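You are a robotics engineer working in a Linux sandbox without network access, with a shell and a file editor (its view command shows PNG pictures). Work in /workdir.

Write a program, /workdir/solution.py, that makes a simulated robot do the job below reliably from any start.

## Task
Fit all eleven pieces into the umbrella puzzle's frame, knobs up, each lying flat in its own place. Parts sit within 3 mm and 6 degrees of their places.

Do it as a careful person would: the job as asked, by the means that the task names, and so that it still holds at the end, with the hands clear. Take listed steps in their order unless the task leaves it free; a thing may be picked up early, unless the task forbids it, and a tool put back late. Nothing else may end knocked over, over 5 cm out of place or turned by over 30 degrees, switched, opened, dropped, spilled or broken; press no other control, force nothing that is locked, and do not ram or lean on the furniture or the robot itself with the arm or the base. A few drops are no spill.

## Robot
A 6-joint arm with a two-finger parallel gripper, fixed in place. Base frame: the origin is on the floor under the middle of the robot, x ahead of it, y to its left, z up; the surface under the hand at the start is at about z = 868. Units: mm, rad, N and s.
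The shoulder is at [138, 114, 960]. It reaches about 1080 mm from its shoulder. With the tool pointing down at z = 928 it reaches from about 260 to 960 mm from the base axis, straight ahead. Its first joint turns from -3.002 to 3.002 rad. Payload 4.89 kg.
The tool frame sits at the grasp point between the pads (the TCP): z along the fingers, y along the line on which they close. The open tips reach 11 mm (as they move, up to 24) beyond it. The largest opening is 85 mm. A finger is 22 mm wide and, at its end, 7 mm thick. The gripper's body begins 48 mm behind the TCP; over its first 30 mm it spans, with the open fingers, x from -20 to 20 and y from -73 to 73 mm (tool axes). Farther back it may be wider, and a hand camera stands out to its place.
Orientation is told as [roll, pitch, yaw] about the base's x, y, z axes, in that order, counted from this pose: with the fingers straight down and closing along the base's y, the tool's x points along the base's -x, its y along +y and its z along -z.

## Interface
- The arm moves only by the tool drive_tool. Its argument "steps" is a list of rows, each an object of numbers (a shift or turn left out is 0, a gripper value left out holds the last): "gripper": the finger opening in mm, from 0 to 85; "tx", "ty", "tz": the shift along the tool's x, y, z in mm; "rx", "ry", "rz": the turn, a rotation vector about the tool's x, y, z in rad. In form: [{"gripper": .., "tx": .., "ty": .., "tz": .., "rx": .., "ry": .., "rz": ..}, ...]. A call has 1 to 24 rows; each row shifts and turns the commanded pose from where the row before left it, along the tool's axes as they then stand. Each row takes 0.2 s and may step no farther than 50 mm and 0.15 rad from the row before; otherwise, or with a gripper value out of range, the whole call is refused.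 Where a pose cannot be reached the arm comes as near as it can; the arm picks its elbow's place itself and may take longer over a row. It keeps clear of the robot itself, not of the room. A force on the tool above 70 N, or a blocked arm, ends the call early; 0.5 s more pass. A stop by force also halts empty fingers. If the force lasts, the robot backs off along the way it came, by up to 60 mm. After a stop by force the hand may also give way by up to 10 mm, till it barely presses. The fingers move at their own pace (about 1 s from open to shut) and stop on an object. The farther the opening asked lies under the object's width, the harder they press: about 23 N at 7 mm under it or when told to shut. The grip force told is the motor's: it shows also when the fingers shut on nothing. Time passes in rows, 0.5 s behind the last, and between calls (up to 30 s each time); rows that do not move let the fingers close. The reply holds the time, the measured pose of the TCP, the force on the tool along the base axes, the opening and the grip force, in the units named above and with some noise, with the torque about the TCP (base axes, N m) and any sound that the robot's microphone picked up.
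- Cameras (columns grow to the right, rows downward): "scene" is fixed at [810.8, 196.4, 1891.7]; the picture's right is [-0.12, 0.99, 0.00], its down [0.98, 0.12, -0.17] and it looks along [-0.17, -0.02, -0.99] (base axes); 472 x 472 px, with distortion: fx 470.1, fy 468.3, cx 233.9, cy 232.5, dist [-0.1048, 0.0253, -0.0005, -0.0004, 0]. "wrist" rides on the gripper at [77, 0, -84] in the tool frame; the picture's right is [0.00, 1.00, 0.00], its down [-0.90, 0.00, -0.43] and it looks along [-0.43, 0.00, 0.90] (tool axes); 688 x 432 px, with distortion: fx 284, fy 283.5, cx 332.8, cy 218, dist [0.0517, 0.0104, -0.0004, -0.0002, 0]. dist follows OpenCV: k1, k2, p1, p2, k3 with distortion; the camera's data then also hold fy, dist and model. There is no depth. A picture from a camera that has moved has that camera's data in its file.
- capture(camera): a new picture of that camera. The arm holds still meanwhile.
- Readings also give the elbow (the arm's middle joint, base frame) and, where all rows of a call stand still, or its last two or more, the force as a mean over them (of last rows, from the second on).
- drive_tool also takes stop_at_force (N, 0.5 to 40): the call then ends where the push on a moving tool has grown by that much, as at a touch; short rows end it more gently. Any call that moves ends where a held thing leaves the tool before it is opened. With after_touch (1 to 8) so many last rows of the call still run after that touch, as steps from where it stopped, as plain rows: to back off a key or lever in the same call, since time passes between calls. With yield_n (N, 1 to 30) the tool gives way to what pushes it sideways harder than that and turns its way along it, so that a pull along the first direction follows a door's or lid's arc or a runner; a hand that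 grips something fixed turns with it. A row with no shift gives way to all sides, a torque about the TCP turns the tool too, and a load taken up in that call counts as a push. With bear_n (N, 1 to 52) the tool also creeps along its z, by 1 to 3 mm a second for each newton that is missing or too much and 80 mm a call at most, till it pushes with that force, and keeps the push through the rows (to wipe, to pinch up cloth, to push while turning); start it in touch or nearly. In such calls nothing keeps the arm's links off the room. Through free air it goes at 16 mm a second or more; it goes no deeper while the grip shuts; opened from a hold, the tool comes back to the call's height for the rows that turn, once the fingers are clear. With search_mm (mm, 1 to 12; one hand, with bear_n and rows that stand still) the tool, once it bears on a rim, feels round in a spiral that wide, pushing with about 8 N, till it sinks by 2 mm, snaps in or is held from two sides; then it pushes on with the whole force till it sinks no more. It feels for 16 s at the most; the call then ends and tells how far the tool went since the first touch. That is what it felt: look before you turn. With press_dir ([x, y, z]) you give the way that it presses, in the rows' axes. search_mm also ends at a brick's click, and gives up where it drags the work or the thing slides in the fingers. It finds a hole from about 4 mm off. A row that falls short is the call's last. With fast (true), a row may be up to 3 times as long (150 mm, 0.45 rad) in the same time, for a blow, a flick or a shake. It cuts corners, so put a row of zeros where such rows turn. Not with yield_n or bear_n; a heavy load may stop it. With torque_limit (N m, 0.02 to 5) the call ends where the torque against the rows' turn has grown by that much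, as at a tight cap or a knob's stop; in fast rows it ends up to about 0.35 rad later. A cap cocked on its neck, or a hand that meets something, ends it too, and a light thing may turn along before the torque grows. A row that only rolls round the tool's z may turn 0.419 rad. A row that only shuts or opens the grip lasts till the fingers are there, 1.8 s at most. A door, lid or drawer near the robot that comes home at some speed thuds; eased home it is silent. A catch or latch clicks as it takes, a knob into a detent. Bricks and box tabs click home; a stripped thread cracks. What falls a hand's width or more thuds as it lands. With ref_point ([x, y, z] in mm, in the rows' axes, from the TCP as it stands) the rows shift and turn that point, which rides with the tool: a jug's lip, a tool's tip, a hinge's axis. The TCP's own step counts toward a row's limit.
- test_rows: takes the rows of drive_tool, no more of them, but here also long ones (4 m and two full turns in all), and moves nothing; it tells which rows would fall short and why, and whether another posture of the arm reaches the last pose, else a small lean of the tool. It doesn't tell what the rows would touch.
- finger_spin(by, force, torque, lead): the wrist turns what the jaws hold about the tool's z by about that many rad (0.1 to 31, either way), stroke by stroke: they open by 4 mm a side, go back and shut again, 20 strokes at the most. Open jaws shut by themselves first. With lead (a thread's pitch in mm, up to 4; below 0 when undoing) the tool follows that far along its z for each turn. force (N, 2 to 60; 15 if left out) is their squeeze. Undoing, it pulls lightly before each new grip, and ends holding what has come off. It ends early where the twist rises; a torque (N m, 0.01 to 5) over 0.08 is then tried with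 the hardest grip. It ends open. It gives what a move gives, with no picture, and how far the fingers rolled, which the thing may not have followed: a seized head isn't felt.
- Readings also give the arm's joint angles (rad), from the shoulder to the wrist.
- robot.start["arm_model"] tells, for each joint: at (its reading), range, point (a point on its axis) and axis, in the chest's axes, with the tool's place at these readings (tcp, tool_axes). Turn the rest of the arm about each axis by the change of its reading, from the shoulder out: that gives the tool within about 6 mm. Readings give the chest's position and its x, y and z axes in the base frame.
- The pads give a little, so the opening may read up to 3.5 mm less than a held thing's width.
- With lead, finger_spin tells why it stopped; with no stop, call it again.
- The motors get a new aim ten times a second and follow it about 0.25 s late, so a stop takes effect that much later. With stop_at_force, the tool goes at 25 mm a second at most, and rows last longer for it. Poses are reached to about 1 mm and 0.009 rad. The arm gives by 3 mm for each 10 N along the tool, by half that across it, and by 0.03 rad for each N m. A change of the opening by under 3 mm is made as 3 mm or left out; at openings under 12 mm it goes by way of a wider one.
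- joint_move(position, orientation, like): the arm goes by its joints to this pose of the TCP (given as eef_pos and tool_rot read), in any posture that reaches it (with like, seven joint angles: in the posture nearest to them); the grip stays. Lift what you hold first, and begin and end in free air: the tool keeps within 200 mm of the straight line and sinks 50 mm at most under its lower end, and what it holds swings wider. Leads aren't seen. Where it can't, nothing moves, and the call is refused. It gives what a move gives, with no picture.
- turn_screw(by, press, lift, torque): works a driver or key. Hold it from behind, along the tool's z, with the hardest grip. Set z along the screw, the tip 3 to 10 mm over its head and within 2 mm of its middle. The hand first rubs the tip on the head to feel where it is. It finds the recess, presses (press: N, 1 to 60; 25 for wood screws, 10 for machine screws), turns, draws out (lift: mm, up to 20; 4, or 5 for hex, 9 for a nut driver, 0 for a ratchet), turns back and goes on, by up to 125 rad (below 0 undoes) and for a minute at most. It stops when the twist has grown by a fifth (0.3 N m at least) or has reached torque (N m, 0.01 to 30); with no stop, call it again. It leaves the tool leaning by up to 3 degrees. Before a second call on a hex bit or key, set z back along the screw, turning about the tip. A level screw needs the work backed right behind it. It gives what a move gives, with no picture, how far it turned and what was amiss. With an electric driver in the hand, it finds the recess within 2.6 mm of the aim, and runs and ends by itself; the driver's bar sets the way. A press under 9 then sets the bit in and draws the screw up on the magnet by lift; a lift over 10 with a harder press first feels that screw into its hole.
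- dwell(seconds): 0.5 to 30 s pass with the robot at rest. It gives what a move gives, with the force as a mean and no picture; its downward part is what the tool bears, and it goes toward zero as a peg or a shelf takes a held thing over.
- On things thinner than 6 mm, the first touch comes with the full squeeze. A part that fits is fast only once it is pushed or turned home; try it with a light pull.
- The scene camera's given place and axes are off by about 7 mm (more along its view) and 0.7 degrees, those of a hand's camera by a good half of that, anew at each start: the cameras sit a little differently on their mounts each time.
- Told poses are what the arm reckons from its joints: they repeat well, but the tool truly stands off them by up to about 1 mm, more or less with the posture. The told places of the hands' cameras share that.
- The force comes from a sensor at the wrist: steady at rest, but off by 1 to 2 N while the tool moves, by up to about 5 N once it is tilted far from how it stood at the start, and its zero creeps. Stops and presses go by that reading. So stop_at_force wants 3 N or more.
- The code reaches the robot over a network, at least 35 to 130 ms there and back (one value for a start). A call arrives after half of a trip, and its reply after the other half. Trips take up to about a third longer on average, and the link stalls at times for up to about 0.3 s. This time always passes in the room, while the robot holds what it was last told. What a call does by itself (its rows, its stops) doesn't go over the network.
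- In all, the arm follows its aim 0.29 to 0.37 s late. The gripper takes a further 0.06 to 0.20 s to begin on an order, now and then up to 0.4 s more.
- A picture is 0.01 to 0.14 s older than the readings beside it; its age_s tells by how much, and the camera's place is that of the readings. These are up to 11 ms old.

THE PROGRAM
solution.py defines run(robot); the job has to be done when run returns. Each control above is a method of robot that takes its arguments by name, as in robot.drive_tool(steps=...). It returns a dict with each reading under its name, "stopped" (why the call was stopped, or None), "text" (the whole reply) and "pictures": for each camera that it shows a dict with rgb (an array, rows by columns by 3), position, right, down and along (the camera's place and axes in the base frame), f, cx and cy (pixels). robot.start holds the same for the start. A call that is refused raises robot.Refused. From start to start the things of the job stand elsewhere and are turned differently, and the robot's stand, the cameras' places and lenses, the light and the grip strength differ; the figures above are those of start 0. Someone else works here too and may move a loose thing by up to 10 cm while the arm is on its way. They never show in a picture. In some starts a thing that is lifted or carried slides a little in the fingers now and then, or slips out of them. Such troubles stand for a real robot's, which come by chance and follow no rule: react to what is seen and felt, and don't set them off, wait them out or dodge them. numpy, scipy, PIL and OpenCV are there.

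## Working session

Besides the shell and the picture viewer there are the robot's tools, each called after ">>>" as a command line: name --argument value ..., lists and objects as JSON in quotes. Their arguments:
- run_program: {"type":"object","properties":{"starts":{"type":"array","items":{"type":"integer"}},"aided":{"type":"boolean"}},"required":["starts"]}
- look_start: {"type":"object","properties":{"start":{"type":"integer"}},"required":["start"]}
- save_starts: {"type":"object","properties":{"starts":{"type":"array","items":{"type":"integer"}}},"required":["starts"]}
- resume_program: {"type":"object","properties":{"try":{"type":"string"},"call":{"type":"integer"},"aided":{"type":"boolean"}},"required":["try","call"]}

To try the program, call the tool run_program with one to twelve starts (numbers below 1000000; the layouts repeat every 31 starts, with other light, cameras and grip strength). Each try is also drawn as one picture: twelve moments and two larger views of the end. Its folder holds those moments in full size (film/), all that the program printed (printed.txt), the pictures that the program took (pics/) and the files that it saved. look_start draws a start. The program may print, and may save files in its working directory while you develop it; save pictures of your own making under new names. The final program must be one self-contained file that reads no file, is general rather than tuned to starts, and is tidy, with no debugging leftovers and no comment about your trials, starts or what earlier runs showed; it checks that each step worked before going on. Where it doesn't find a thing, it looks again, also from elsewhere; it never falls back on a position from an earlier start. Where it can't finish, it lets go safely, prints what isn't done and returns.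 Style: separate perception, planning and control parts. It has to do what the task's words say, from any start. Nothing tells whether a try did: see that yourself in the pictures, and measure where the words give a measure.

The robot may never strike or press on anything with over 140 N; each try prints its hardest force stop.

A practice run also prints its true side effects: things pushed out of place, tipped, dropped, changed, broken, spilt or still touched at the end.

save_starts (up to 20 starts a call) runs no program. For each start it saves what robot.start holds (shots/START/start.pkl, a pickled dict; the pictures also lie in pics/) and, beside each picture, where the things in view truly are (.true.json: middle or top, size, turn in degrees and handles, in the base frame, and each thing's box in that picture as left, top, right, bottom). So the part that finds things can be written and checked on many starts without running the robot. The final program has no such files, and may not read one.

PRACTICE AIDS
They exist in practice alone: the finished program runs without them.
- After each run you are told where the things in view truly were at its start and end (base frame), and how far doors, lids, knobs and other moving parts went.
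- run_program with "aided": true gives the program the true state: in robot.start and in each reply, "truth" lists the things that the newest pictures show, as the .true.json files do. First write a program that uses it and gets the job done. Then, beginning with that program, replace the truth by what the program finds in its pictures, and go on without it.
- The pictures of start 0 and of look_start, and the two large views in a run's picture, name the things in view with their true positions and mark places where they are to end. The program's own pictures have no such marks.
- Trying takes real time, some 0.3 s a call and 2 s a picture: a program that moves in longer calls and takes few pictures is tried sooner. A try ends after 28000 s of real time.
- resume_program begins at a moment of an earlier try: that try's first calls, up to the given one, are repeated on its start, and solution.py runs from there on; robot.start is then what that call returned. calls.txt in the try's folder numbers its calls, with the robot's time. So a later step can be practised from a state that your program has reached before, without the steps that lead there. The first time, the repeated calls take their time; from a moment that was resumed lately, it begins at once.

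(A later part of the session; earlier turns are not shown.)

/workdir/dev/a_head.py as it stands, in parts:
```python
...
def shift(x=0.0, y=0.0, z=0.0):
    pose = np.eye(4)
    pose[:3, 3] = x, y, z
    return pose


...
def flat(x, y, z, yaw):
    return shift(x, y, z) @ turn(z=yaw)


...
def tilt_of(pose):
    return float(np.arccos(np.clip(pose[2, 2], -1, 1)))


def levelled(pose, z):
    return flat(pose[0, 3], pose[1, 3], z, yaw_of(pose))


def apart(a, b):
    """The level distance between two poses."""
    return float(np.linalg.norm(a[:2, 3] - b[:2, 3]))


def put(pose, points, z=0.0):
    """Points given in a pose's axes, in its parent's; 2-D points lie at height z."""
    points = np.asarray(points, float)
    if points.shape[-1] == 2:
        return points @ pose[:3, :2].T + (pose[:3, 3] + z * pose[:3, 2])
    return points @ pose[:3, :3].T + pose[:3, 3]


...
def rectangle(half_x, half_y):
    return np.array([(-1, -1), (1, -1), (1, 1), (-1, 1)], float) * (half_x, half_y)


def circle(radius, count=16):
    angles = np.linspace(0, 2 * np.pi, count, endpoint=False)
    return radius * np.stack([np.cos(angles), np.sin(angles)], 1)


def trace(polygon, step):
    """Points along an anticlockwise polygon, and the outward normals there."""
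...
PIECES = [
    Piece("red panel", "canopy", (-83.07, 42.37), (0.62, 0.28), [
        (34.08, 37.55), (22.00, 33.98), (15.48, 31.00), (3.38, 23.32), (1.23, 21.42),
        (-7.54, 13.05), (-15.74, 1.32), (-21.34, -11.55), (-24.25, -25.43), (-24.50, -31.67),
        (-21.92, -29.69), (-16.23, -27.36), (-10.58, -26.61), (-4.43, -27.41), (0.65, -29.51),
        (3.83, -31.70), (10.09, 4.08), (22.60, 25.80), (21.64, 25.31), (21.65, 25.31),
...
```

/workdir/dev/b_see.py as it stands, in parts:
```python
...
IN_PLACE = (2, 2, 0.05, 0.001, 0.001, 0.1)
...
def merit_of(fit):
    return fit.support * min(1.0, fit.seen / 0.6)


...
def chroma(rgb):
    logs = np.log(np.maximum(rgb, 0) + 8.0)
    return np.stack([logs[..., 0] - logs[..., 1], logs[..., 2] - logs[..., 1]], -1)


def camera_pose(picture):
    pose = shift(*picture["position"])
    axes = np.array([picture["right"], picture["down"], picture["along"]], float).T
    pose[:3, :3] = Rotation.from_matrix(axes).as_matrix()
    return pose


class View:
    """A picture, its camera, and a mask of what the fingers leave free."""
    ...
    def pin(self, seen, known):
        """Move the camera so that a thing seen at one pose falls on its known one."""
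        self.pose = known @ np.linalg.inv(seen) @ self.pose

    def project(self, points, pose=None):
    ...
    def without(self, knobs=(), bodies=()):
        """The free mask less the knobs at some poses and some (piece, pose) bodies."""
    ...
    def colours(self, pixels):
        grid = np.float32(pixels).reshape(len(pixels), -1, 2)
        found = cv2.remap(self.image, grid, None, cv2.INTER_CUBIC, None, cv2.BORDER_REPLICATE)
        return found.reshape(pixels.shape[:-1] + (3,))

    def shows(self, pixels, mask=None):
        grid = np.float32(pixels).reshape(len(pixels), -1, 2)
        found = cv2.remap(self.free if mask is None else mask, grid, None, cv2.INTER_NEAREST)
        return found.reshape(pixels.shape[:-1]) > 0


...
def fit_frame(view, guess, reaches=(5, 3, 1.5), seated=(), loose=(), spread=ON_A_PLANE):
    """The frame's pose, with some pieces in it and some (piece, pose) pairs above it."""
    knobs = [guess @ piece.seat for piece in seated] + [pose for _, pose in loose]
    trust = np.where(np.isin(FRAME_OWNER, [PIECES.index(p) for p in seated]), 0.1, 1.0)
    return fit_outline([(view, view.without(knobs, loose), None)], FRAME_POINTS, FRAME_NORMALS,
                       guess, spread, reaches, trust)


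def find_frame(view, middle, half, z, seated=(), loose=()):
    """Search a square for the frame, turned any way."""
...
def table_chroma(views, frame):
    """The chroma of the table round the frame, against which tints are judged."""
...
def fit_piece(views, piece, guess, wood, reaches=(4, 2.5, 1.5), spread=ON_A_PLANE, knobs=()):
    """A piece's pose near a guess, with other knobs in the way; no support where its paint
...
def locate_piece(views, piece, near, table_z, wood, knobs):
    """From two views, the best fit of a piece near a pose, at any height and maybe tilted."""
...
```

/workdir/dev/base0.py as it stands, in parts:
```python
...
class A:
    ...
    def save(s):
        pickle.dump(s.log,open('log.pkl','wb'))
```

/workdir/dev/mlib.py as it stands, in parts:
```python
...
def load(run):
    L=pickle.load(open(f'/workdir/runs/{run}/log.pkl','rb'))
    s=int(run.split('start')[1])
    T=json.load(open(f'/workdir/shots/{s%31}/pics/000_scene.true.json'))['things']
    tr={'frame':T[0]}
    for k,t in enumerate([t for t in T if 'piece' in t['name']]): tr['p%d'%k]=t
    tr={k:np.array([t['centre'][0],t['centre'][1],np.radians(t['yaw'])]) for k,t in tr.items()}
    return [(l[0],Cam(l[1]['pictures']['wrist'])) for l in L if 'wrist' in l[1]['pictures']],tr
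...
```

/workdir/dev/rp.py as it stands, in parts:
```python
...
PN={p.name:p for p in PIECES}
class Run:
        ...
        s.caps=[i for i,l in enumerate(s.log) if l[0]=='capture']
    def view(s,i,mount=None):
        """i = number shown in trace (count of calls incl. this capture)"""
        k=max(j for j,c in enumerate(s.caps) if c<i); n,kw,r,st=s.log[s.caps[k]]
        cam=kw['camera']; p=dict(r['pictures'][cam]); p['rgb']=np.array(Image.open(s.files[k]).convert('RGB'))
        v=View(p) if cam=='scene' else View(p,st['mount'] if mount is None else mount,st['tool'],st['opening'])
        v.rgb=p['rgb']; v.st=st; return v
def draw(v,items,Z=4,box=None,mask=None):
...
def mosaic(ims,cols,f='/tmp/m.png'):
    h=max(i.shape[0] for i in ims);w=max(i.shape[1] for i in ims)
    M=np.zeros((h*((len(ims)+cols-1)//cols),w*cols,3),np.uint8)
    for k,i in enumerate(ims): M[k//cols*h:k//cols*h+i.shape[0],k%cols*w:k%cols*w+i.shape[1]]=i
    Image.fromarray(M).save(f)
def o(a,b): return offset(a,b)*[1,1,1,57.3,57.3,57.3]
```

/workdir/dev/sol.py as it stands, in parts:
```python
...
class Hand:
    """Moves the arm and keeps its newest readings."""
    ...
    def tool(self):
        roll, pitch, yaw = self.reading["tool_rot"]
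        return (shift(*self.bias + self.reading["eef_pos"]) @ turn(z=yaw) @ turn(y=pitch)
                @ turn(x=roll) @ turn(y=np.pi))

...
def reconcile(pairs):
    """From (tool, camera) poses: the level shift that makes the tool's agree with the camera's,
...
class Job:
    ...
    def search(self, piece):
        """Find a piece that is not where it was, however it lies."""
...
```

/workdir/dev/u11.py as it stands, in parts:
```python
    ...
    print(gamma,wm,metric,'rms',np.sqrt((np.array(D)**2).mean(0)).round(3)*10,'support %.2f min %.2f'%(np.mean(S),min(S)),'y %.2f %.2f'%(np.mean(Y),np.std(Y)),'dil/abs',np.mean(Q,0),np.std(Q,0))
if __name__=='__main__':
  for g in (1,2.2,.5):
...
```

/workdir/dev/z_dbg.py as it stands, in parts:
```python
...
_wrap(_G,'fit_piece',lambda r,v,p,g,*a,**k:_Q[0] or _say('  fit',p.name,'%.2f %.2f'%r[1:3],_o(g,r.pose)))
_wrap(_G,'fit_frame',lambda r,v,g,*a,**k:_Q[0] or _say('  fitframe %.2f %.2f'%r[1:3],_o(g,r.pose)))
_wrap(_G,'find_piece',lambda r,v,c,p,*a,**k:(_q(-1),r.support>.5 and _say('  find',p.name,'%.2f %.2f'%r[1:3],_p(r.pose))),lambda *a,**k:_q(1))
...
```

View /tmp/m.png

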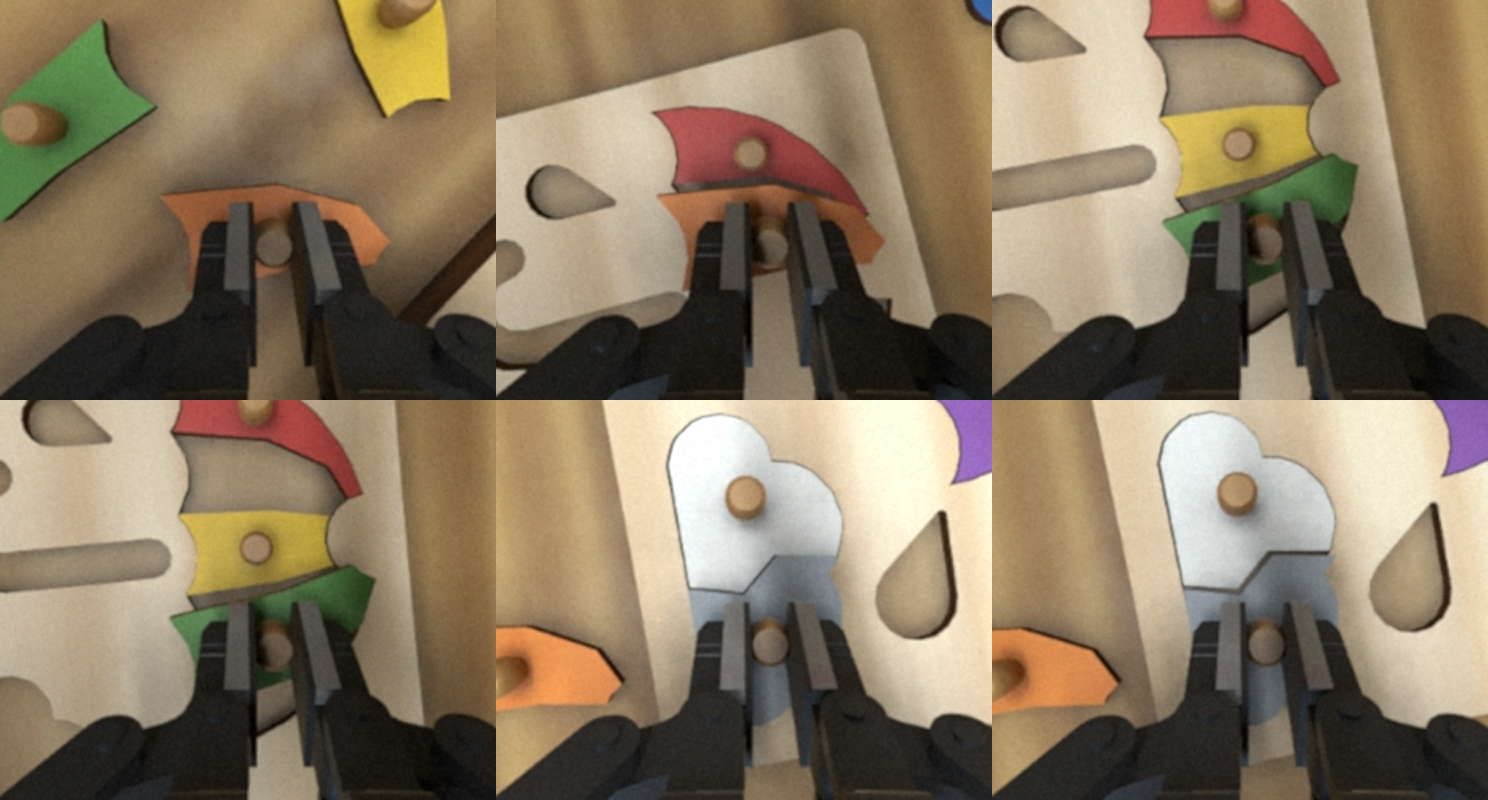

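```bash
cd /workdir/dev; nproc; python3 - <<'E'
import re
s=open('rp.py').read()
s=s.replace("    def view(s,i,mount=None):","""        s.trace=open(s.d+'/trace.txt').read().split('\\n')
        W=[c for c in s.caps if s.log[c][1]['camera']=='wrist']
        h=Hand.__new__(Hand); h.bias=np.zeros(3); pairs=[]
        for c in W[:400]:
            j=max(j for j in range(c) if 'eef_pos' in s.log[j][2]); h.reading=s.log[j][2]
            pairs.append((h.tool,camera_pose(s.log[c][2]['pictures']['wrist'])))
        s.cam=reconcile(pairs)[1]; s.wrist=[c+1 for c in W]
    def view(s,i,mount=None):""")
s=s.replace("st['tool'],st['opening'])","camera_pose(p)@np.linalg.inv(s.cam),st['opening'])")
s=s.replace("v.st=st; return v","v.st=st; v.truth=r.get('truth'); return v")
open('rp.py','w').write(s)
E
cat > v2.py <<'E'
from rp import *
import matplotlib; 
E
python3 v2.py; sed -n '/PICK/p;/SETBACK/p;/STOP/p;/FEEL/p;/SEATED/p' ../runs/011_start16/trace.txt | grep -v "no stance" | cut -c1-110 | head -120
```

```text
2
 38 PICK purple panel [0.61 0.42] t 80.7
 51   FEEL True [0.29 0.16 0.01 -0.11 -0.85 -0.23] [1.6, 0.1, 1.5]
 57 SETBACK it does not lie flat in its seat
 57 PICK purple panel [0.70 0.42] t 109.9
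 77   FEEL True [0.24 0.39 4.81 -0.80 -0.16 -0.04] [1.7, 0.3, 1.6]
 82   FEEL True [0.38 -0.75 4.70 -0.76 -0.13 -0.03] [2.0, 0.2, 1.4]
 96   FEEL True [1.36 -0.38 4.32 -0.25 -0.22 -0.22] [2.0, 0.1, 1.5]
103   FEEL True [0.18 -0.16 5.59 -0.16 0.44 -0.27] [1.5, 0.2, 1.8]
112   FEEL True [0.19 -0.14 4.21 -1.03 -0.05 -0.10] [1.6, 0.3, 1.7]
113 SETBACK it does not go in
117   FEEL True [-218.03 -16.14 -7.66 -0.23 -0.41 -0.04] [1.6, 0.1, 1.8]
119 PICK purple panel [0.61 0.42] t 180.3
142   FEEL True [0.53 0.14 0.03 0.33 0.12 0.16] [1.4, 0.3, 1.9]
148 SETBACK it does not lie flat in its seat
148 PICK purple panel [0.61 0.42] t 215.3
160   FEEL True [-0.14 0.38 1.70 -0.15 -0.22 -0.11] [1.9, 0.6, 2.0]
166 SETBACK it does not lie flat in its seat
166 PICK purple panel [0.79 0.42] t 240.5
180   FEEL True [0.26 0.30 4.49 -0.36 0.14 -0.14] [2.1, 0.5, 1.6]
183   FEEL True [0.24 0.25 4.13 -0.35 0.18 -0.08] [1.8, 0.5, 1.5]
190   FEEL True [0.18 -0.54 3.60 -0.90 -0.32 -0.12] [2.1, 0.6, 1.8]
201   FEEL True [0.20 0.26 4.10 0.26 0.08 -0.11] [1.9, 0.5, 1.6]
215   FEEL True [-0.19 0.26 5.22 0.28 -0.78 -0.12] [1.8, 0.4, 2.0]
216 SETBACK it does not go in
220   FEEL True [-218.36 -16.08 -7.94 -0.21 -0.22 0.03] [1.8, 0.5, 1.9]
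222 PICK purple panel [0.61 0.42] t 308.6
236   FEEL True [0.35 -0.11 0.08 -0.60 -0.42 0.18] [1.7, 0.5, 1.8]
242   SEATED purple panel [0.05 0.81 0.00 0.00 0.00 0.36]
242 PICK green panel [-2.97 0.42] t 337.0
256   FEEL True [0.23 0.22 7.98 -0.57 -0.76 -0.03] [-0.8, -1.2, -0.6]
265   FEEL True [1.34 0.10 7.95 -0.26 0.14 -0.18] [0.1, -0.6, -0.7]
270   FEEL True [1.07 0.34 2.71 0.53 -0.69 -0.46] [-0.8, -1.3, -0.8]
279   FEEL True [0.06 0.11 2.36 0.60 0.21 -0.34] [-0.7, -1.3, -0.4]
285 SETBACK it does not lie flat in its seat
285 PICK green panel [-2.97 0.42] t 387.7
305   FEEL True [0.42 0.34 5.11 0.23 0.30 -0.21] [-0.8, -1.1, -0.5]
310   FEEL True [0.76 0.08 5.07 0.11 -0.17 -0.15] [-1.2, -0.7, -0.4]
321   FEEL True [1.14 -0.17 8.67 0.01 -1.09 0.25] [-0.9, -1.3, -0.5]
330   FEEL True [-0.03 0.49 5.36 -0.18 -0.93 -0.02] [-1.5, -1.3, -0.2]
337   FEEL True [0.26 -0.03 5.00 -0.18 -0.02 -0.08] [-0.8, -1.0, -0.8]
338 SETBACK it does not go in
342   FEEL True [-173.38 6.62 -7.03 0.20 -0.35 -0.06] [-1.0, -1.1, -0.5]
344 PICK green panel [-2.97 0.42] t 452.7
358   FEEL True [0.51 0.32 0.11 -0.74 -0.63 -0.40] [-0.7, -1.4, -0.5]
364 SETBACK it does not lie flat in its seat
364 PICK green panel [-2.97 0.42] t 480.8
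367 SETBACK it is not where it was
373 PICK green panel [-2.97 0.42] t 490.8
375 SETBACK it is not where it was
381 PICK green panel [-2.97 0.42] t 499.5
383 SETBACK it is not where it was
383 PICK yellow panel [2.01 0.42] t 502.1
391 STOP stopped in row 21: the held thing left the tool; the commanded pose is now the measured one
391 SETBACK the arm fell short on its way
399 PICK yellow panel [1.13 0.42] t 534.6
410   FEEL True [0.11 -0.28 -0.30 0.18 -0.09 0.12] [1.3, 0.0, 1.9]
416   SEATED yellow panel [-0.16 -0.84 0.00 0.00 0.00 -0.07]
416 PICK orange panel [2.79 0.42] t 562.0
432   FEEL True [0.48 -0.05 -0.09 -0.36 -0.10 -0.15] [-0.6, -1.1, 0.8]
438 SETBACK it does not lie flat in its seat
438 PICK orange panel [3.05 0.35] t 593.8
452   FEEL True [0.51 0.66 1.75 -0.42 -0.31 -0.18] [-0.5, -0.7, 0.3]
458 SETBACK it does not lie flat in its seat
458 PICK orange panel [2.79 0.42] t 620.0
472   FEEL True [0.33 0.09 1.77 -0.13 -0.31 0.14] [-0.6, -1.0, 0.1]
478   SEATED orange panel [-0.48 -0.82 0.00 0.00 0.00 0.02]
478 PICK red panel [2.88 0.42] t 646.0
492   FEEL True [-0.49 0.29 -0.16 -0.46 0.44 0.12] [-0.4, -1.0, 0.7]
498   SEATED red panel [-0.67 0.50 0.00 0.00 0.00 -0.08]
498 PICK handle [0.26 0.42] t 677.0
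513   FEEL True [0.25 0.07 -0.30 0.38 -0.48 -0.06] [2.1, 0.1, 1.0]
519   SEATED handle [-0.67 0.42 0.00 0.00 0.00 0.02]
519 PICK grey cloud [0.17 0.42] t 715.8
526 STOP stopped in row 6: the held thing left the tool; the commanded pose is now the measured one
526 SETBACK the hand could not rise
534 PICK grey cloud [0.17 0.42] t 738.7
541 STOP stopped in row 6: the held thing left the tool; the commanded pose is now the measured one
541 SETBACK the arm fell short on its way
549 PICK grey cloud [0.17 0.42] t 759.0
570   FEEL True [0.62 -0.02 0.28 0.68 0.36 0.00] [1.1, 0.2, 1.0]
576 SETBACK it does not lie flat in its seat
576 PICK grey cloud [-2.18 0.42] t 792.9
584 STOP stopped in row 3: the held thing left the tool; the commanded pose is now the measured one
584 SETBACK the arm fell short on its way
737 SETBACK it is not to be seen
780 SETBACK the arm fell short on its way
788 SETBACK the arm fell short on its way
878 SETBACK it is not to be seen
878 PICK white cloud [-0.79 0.42] t 1214.8
900   FEEL True [-0.13 -0.18 7.94 0.06 0.12 -0.04] [0.9, 0.3, -0.6]
902 SETBACK it has shifted in the fingers
906   FEEL True [-217.22 100.87 -7.70 -0.01 0.21 -0.34] [0.3, 0.1, -0.9]
908 PICK white cloud [2.79 0.42] t 1258.0
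932   FEEL True [0.28 0.21 0.08 0.65 0.13 0.08] [-0.2, -0.5, 0.8]
938   SEATED white cloud [-0.09 -0.56 0.00 0.00 0.00 0.12]
938 PICK large raindrop [1.31 0.42] t 1299.0
956   FEEL True [0.71 0.44 0.42 -0.62 -0.37 -0.05] [1.8, 0.0, 2.7]
962   SEATED large raindrop [0.78 -0.17 0.00 0.00 0.00 0.02]
962 PICK medium raindrop [2.71 0.35] t 1332.7
978   FEEL True [0.57 0.23 0.23 -0.55 0.37 0.11] [-0.2, -0.7, 1.5]
984   SEATED medium raindrop [0.63 0.61 0.00 0.00 0.00 -0.26]
984 PICK small raindrop [1.13 0.49] t 1365.5
987 SETBACK it is not where it was
1004 PICK small raindrop [-1.48 0.42] t 1393.4
1017   FEEL True [0.26 0.27 -0.03 0.08 -0.34 -0.06] [-0.8, -0.7, -0.9]
1023   SEATED small raindrop [-0.56 0.56 0.00 0.00 0.00 0.19]
1029   SEATED purple panel [0.26 0.84 0.00 0.00 0.00 0.34]
1029   SEATED yellow panel [0.03 -0.89 0.00 0.00 0.00 -0.08]
1029   SEATED orange panel [-0.45 -0.88 0.00 0.00 0.00 0.24]
1029   SEATED red panel [-0.94 0.20 0.00 0.00 0.00 0.17]
1029   SEATED handle [-0.88 0.55 0.00 0.00 0.00 -0.04]
1029   SEATED white cloud [-0.10 -0.52 0.00 0.00 0.00 0.06]
1029   SEATED large raindrop [0.81 -0.44 0.00 0.00 0.00 -0.00]
1029   SEATED medium raindrop [0.90 0.56 0.00 0.00 0.00 -0.24]
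1033   SEATED small raindrop [-0.58 0.56 0.00 0.00 0.00 0.08]
1040   SEATED green panel [1.02 1.14 0.00 0.00 0.00 -0.12]
1089 SETBACK the arm fell short on its way
1189 SETBACK it is not to be seen
1336 SETBACK it is not to be seen
1388 SETBACK the arm fell short on its wayTraceback (most recent call last):
  File "/workdir/dev/v2.py", line 2, in <module>
    import matplotlib;
    ^^^^^^^^^^^^^^^^^
ModuleNotFoundError: No module named 'matplotlib'
```

```bash
cd /workdir/dev; cat > v1.py <<'E'
from rp import *
R=Run(11,16)
ims=[]
for i in (50,57,255,285,395,590):
    v=R.view(i)
    ims.append(cv2.resize(v.rgb[100:350,180:490],None,fx=1.6,fy=1.6,interpolation=cv2.INTER_CUBIC))
mosaic(ims,3)
for i in (390,525,540,583): print(R.log[i][2]['text'][:600].replace('\n',' | ')); print()
E
python3 v1.py
```

```text
time_s: 525.3 | eef_pos: [631.5, 19.2, 949.9] | tool_rot: [0.002, 0.426, -0.045] | ft_force: [1.6, 0.5, 1.6] | moment: [-0.09, 0.16, 0.06] | grip_width: 0.0 | finger_force: 18.7 | joint angles: [-0.18, 0.478, 0.0, 1.421, 1.475, 1.625, -0.122] | elbow: [254.1, -28.0, 1337.1] | joints allow a turn about the tool's z of: [3.142, -2.793] | chest position: [-0.1, 0.0, 960.1] | chest axes: [[1.0, 0.0, 0.0], [0.0, 1.0, 0.0], [0.0, 0.0, 1.0]] | stopped in row 21: the held thing left the tool; the commanded pose is now the measured one

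time_s: 729.7 | eef_pos: [842.6, -73.8, 949.9] | tool_rot: [-0.001, 0.422, 1.55] | ft_force: [0.0, -0.7, 0.5] | moment: [0.11, 0.01, 0.0] | grip_width: 0.0 | finger_force: 18.8 | joint angles: [-0.14, 0.766, 0.0, 1.065, 1.885, 1.99, -1.7] | elbow: [353.0, -33.9, 1266.1] | joints allow a turn about the tool's z of: [4.712, -1.222] | chest position: [-0.1, 0.0, 960.1] | chest axes: [[1.0, 0.0, 0.0], [0.0, 1.0, 0.0], [0.0, 0.0, 1.0]] | stopped in row 6: the held thing left the tool; the commanded pose is now the measured one

time_s: 750.3 | eef_pos: [797.9, -68.1, 950.6] | tool_rot: [-0.007, 0.42, 0.845] | ft_force: [1.4, 0.0, 1.6] | moment: [0.06, 0.12, -0.06] | grip_width: 0.0 | finger_force: 18.6 | joint angles: [-0.159, 0.805, 0.0, 0.92, 1.496, 1.927, -0.965] | elbow: [364.0, -41.9, 1255.1] | joints allow a turn about the tool's z of: [4.014, -2.094] | chest position: [-0.1, 0.0, 960.1] | chest axes: [[1.0, 0.0, 0.0], [0.0, 1.0, 0.0], [0.0, 0.0, 1.0]] | stopped in row 6: the held thing left the tool; the commanded pose is now the measured one

time_s: 807.1 | eef_pos: [679.0, -58.2, 950.1] | tool_rot: [0.0, 0.423, -2.935] | ft_force: [-1.3, -0.7, -2.1] | mean force: [-1.45, -0.95, -2.5] | moment: [0.12, -0.29, 0.02] | grip_width: 0.0 | finger_force: 19.0 | joint angles: [-0.407, 0.246, 0.0, 1.969, 2.567, 1.333, 2.571] | elbow: [157.9, -34.9, 1372.1] | joints allow a turn about the tool's z of: [0.349, -5.585] | chest position: [-0.1, 0.0, 960.1] | chest axes: [[1.0, 0.0, 0.0], [0.0, 1.0, 0.0], [0.0, 0.0, 1.0]] | stopped in row 3: the held thing left the tool; the commanded pose is now the measured one
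```

View /tmp/m.png

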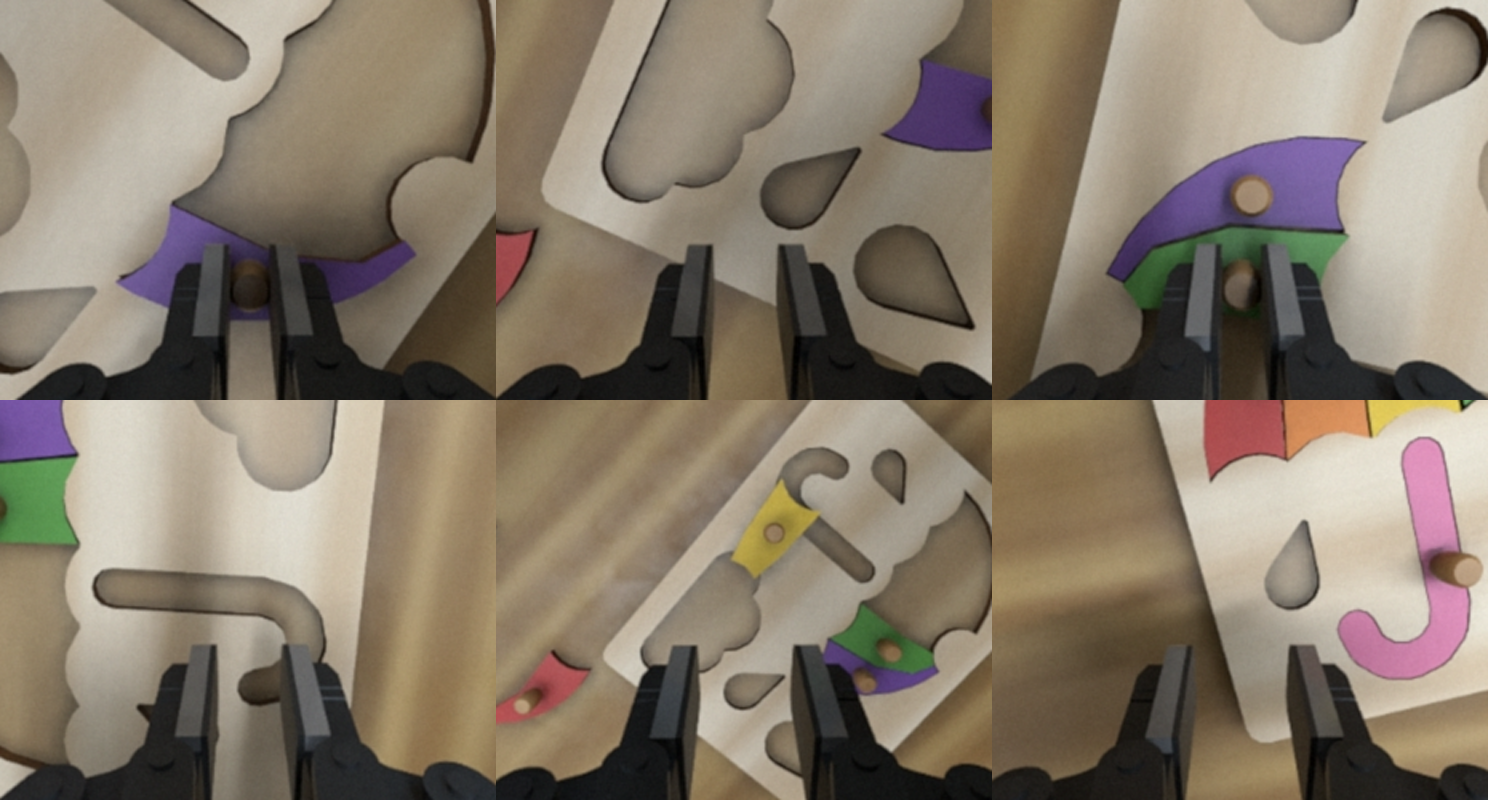

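```bash
cd /workdir/dev; cp sol.py old11.py; mkdir -p bak11; cp a_head.py b_see.py c_plan.py d_ctl.py e_job.py z_dbg.py bak11/
cat > bench_make.py <<'E'
from rp import *
import re,sys
def build(runs):
    hand=[];pairs=[]
    for n,st in runs:
        R=Run(n,st); seq=None; felt=False
        for l in R.trace:
            if not l.strip(): continue
            i=int(l.split()[0])
            if 'PICK' in l: seq=None; felt=False
            if 'FEEL' in l: felt=True
            if '  hold' in l: seq=[]; hand.append((n,st,seq))
            if '  fit ' in l and seq is not None and not felt and R.log[i-1][3] and R.log[i-1][3]['held'] and i not in seq: seq.append(i)
            m=re.search(r'LOCATE (.*?) \d',l)
            if m and i<1500:
                k=[p.name for p in PIECES].index(m[1]); tr=R.log[i-1][2].get('truth'); stt=R.log[i-1][3]
                prev=[x for x in R.trace if x.strip() and int(x.split()[0])==i and 'fitframe' in x]
                if len(prev)==2 and tr:
                    c=put(stt['frame']@PIECES[k].seat,(PIECES[k].outline.min(0)+PIECES[k].outline.max(0))/2)
                    if any(np.hypot(*(np.array(t['centre'])-c)[:2])<4 and abs(t['centre'][2]-889)<1.1 for t in tr if 'centre' in t):
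                        pairs.append((n,st,R.wrist[R.wrist.index(i)-1],i,m[1]))
    return hand,pairs
h,p=build([(11,6),(11,7),(11,16)]); print(len(h),sum(len(s) for *_,s in h),len(p)); pickle.dump((h,p),open('bench.pkl','wb'))
E
python3 bench_make.py
cat > bench.py <<'E'
from rp import *
import sys,time,sol
H,P=pickle.load(open('bench.pkl','rb')); RR={}
def run_(n,st):
    if (n,st) not in RR: RR[n,st]=Run(n,st)
    return RR[n,st]
def hand(verbose=False):
    res={}
    for n,st,seq in H:
        if len(seq)<3: continue
        R=run_(n,st); V=[R.view(i) for i in seq]; p=PN[V[0].st['held']]; h0=V[0].st['hold']
        V=[R.view(R.wrist[R.wrist.index(seq[0])-1])]+V
        E=[];S=[]
        for v in V:
            f=fit_piece([v],p,v.tool@h0,v.st['wood'],spread=IN_PLACE); E.append(o(v.tool@h0,f.pose)[[0,1,5]]*[1,1,p.radius*.7/57.3]); S.append(f.support)
        E=np.array(E); d=np.linalg.norm(E[1:]-np.median(E[1:],0),axis=1); res.setdefault(st,[]).extend(d)
        if verbose and d.max()>.35: print(st,seq[0],p.name,d,'first',E[0]-np.median(E[1:],0),np.array(S).min().round(2))
    for st,d in res.items(): print('hand',st,len(d),np.percentile(d,[50,90,97,100]))
def stereo(verbose=False):
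    res={}
    for n,st,a,b,name in P:
        R=run_(n,st); V=[R.view(a),R.view(b)]; s=V[1].st; p=PN[name]; F=s['frame']; seated=[PN[k] for k in s['seated']]
        for v in V: v.pin(fit_frame(v,levelled(F,s['back'][2,3]+15),seated=set(seated)|{p}).pose,F)
        kn=[F@v for k,v in s['seated'].items() if k!=name]+[v for k,v in s['loose'].items() if k!=name]
        f=locate_piece(V,p,F@p.seat,s['back'][2,3],s['wood'],kn)
        L=np.linalg.inv(F)@f.pose; far=np.linalg.norm(V[1].pose[:3,3]-f.pose[:3,3])>215
        e=[np.abs(put(L,p.outline)[:,2]).max(),apart(L,p.seat),np.degrees(tilt_of(L)),1-merit_of(f)]
        res.setdefault((st,far),[]).append(e)
        if verbose and e[0]>1.8: print(st,b,name,far,np.array(e))
    for st,d in res.items(): print('stereo',st,len(d),'| h xy tilt 1-merit:',*np.percentile(d,[50,90,100],axis=0).T)
if __name__=='__main__':
    t=time.time(); v='v' in sys.argv
    if 's' not in sys.argv: hand(v)
    if 'h' not in sys.argv: stereo(v)
    print(round(time.time()-t))
E
python3 bench.py
```

```text
63 213 85
hand 6 59 [0.05 0.16 0.21 0.22]
hand 7 44 [0.05 0.55 0.66 0.98]
hand 16 83 [0.03 0.13 0.24 0.77]Traceback (most recent call last):
  File "/workdir/dev/bench.py", line 34, in <module>
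    if 'h' not in sys.argv: stereo(v)
                            ~~~~~~^^^
  File "/workdir/dev/bench.py", line 26, in stereo
    L=np.linalg.inv(F)@f.pose; far=np.linalg.norm(V[1].pose[:3,3]-f.pose[:3,3])>215
      ~~~~~~~~~~~~~~~~^~~~~~~
ValueError: matmul: Input operand 1 does not have enough dimensions (has 0, gufunc core with signature (n?,k),(k,m?)->(n?,m?) requires 1)
```

```bash
cd /workdir/dev; cat > v3.py <<'E'
from rp import *
D=[]
for n,st in [(11,6),(11,7),(11,16),(7,5),(4,12),(4,27)]:
    try: R=Run(n,st)
    except Exception as e: print(n,st,e); continue
    for i in R.wrist[:420]:
        v=R.view(i); s=v.st
        if s['wood'] is None: continue
        items={**s['loose'],**{k:s['frame']@x for k,x in s['seated'].items()}}
        if s['held']: items[s['held']]=v.tool@s['hold']
        mask=v.without(list(items.values()))
        for k,P in items.items():
            if s['held'] and k!=s['held'] and apart(P,items[s['held']])<90: continue
            px=v.project(put(P,PN[k].face)); ok=v.shows(px,mask)
            if ok.mean()>.4:
                c=np.median(v.colours(px)[ok],0); D.append((st,i,PIECES.index(PN[k]),*c,*s['wood']))
D=np.array(D); np.save('tints.npy',D)
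ims=[]
for st in np.unique(D[:,0]):
    im=np.full((480,420,3),40,np.uint8); d=D[D[:,0]==st]
    xy=lambda t:(int(230+t[0]*200),int(310-t[1]*200))
    for g in np.arange(-1,1.6,.5): cv2.line(im,xy((g,-2)),xy((g,2)),(80,80,80)); cv2.line(im,xy((-2,g)),xy((2,g)),(80,80,80))
    col=[(255,40,40),(255,150,40),(255,255,0),(0,220,0),(170,70,255),(255,130,220),(255,255,255),(130,150,170),(50,100,255),(50,100,255),(50,100,255)]
    for r in d: cv2.circle(im,xy(chroma(r[3:6])-r[6:8]),1,col[int(r[2])],-1)
    for p in PIECES: cv2.circle(im,xy(p.tint),5,(0,255,255),1)
    cv2.putText(im,'%d %s'%(st,d[0,6:8]),(5,20),0,.6,(255,255,255)); ims.append(im)
mosaic(ims,3)
E
python3 v3.py
```

```text
7 5 [Errno 2] No such file or directory: '/workdir/runs/007_start5/log.pkl'
4 12 too many values to unpack (expected 2)
4 27 too many values to unpack (expected 2)
```

View /tmp/m.png

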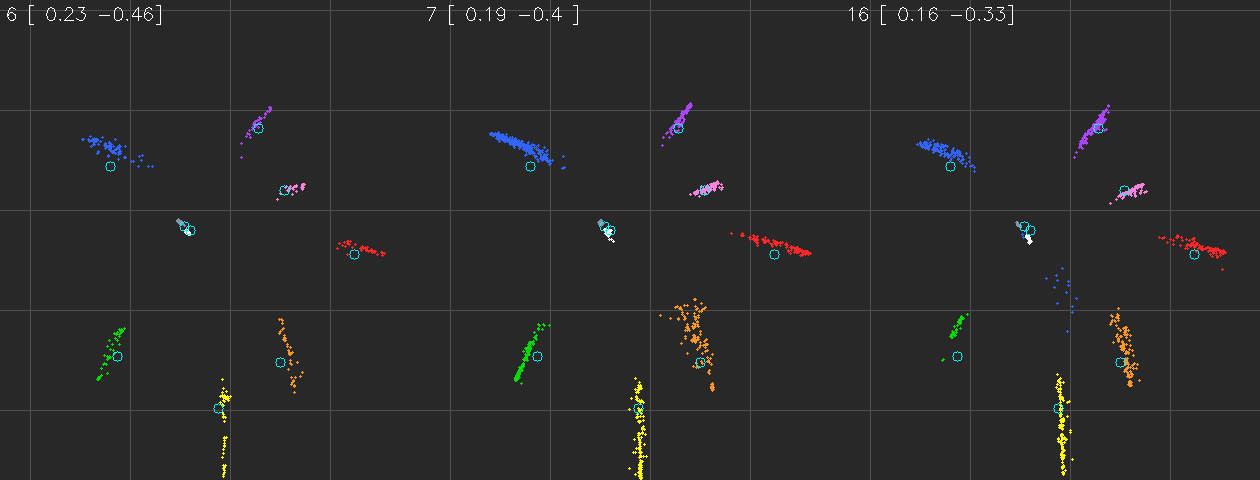

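```bash
cd /workdir/dev; cat > shots.py <<'E'
from rp import *
W=pickle.load(open('worlds.pkl','rb'))
SZ=[np.ptp(p.outline,axis=0) for p in PIECES]
def true_poses(tr):
    """piece -> pose from a truth list"""
    out={};k=0
    for t in tr:
        if 'piece' not in t['name']: continue
        while k<11 and np.abs(SZ[k]-t['size'][:2]).max()>1.6: k+=1
        if k>10: break
        p=PIECES[k]; k+=1; c=(p.outline.min(0)+p.outline.max(0))/2
        out[p]=flat(*t['centre'][:2],t['foot_top_z'][0]+6,np.radians(t['yaw']))@shift(*-c)
    return out
def shot(s):
    st=pickle.load(open(f'/workdir/shots/{s}/start.pkl','rb'))
    j=json.load(open(glob.glob(f'/workdir/shots/{s}/**/*scene*.true.json',recursive=True)[0]))
    if isinstance(j,dict): j=j.get('things',j)
    return st,true_poses(j)
E
cat > v4.py <<'E'
from shots import *
ims=[np.full((480,420,3),40,np.uint8) for _ in range(2)]
xy=lambda t:(int(230+t[0]*200),int(310-t[1]*200))
col=[(255,40,40),(255,150,40),(255,255,0),(0,220,0),(170,70,255),(255,130,220),(255,255,255),(130,150,170),(50,100,255),(50,100,255),(50,100,255)]
for im in ims:
    for g in np.arange(-1,1.6,.5): cv2.line(im,xy((g,-2)),xy((g,2)),(80,80,80)); cv2.line(im,xy((-2,g)),xy((2,g)),(80,80,80))
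for s in range(40):
    st,T=shot(s); F=W[s if s in W else s-31][0]
    for im,c in zip(ims,('wrist','scene')):
        h=Hand.__new__(Hand);h.bias=np.zeros(3);h.reading=st
        v=View(st['pictures'][c],*((np.eye(4),h.tool,85) if c=='wrist' else ()))
        if c=='scene':
            f=find_frame(v,F[:2,3],200,883); v.pin(levelled(f.pose,f.pose[2,3]),F)
        try: w=table_chroma([v],F)
        except Exception: continue
        if np.isnan(w).any(): continue
        px=v.project(put(F,trace(rectangle(113,88),5)[0])); ok=v.shows(px)
        if ok.sum()>10: cv2.circle(im,xy(np.median(chroma(v.colours(px))[ok],0)-w),1,(200,170,120),-1)
        for p,P in T.items():
            px=v.project(put(P,p.face*.85)); ok=v.shows(px,v.without(T.values()) if c=='wrist' else None)
            if ok.mean()>.5: cv2.circle(im,xy(np.median(chroma(v.colours(px))[ok],0)-w),1,col[PIECES.index(p)],-1)
mosaic([cv2.resize(i,None,fx=1.5,fy=1.5) for i in ims],2)
E
python3 v4.py 2>&1 | tail -3
```

```text
(no output)
```

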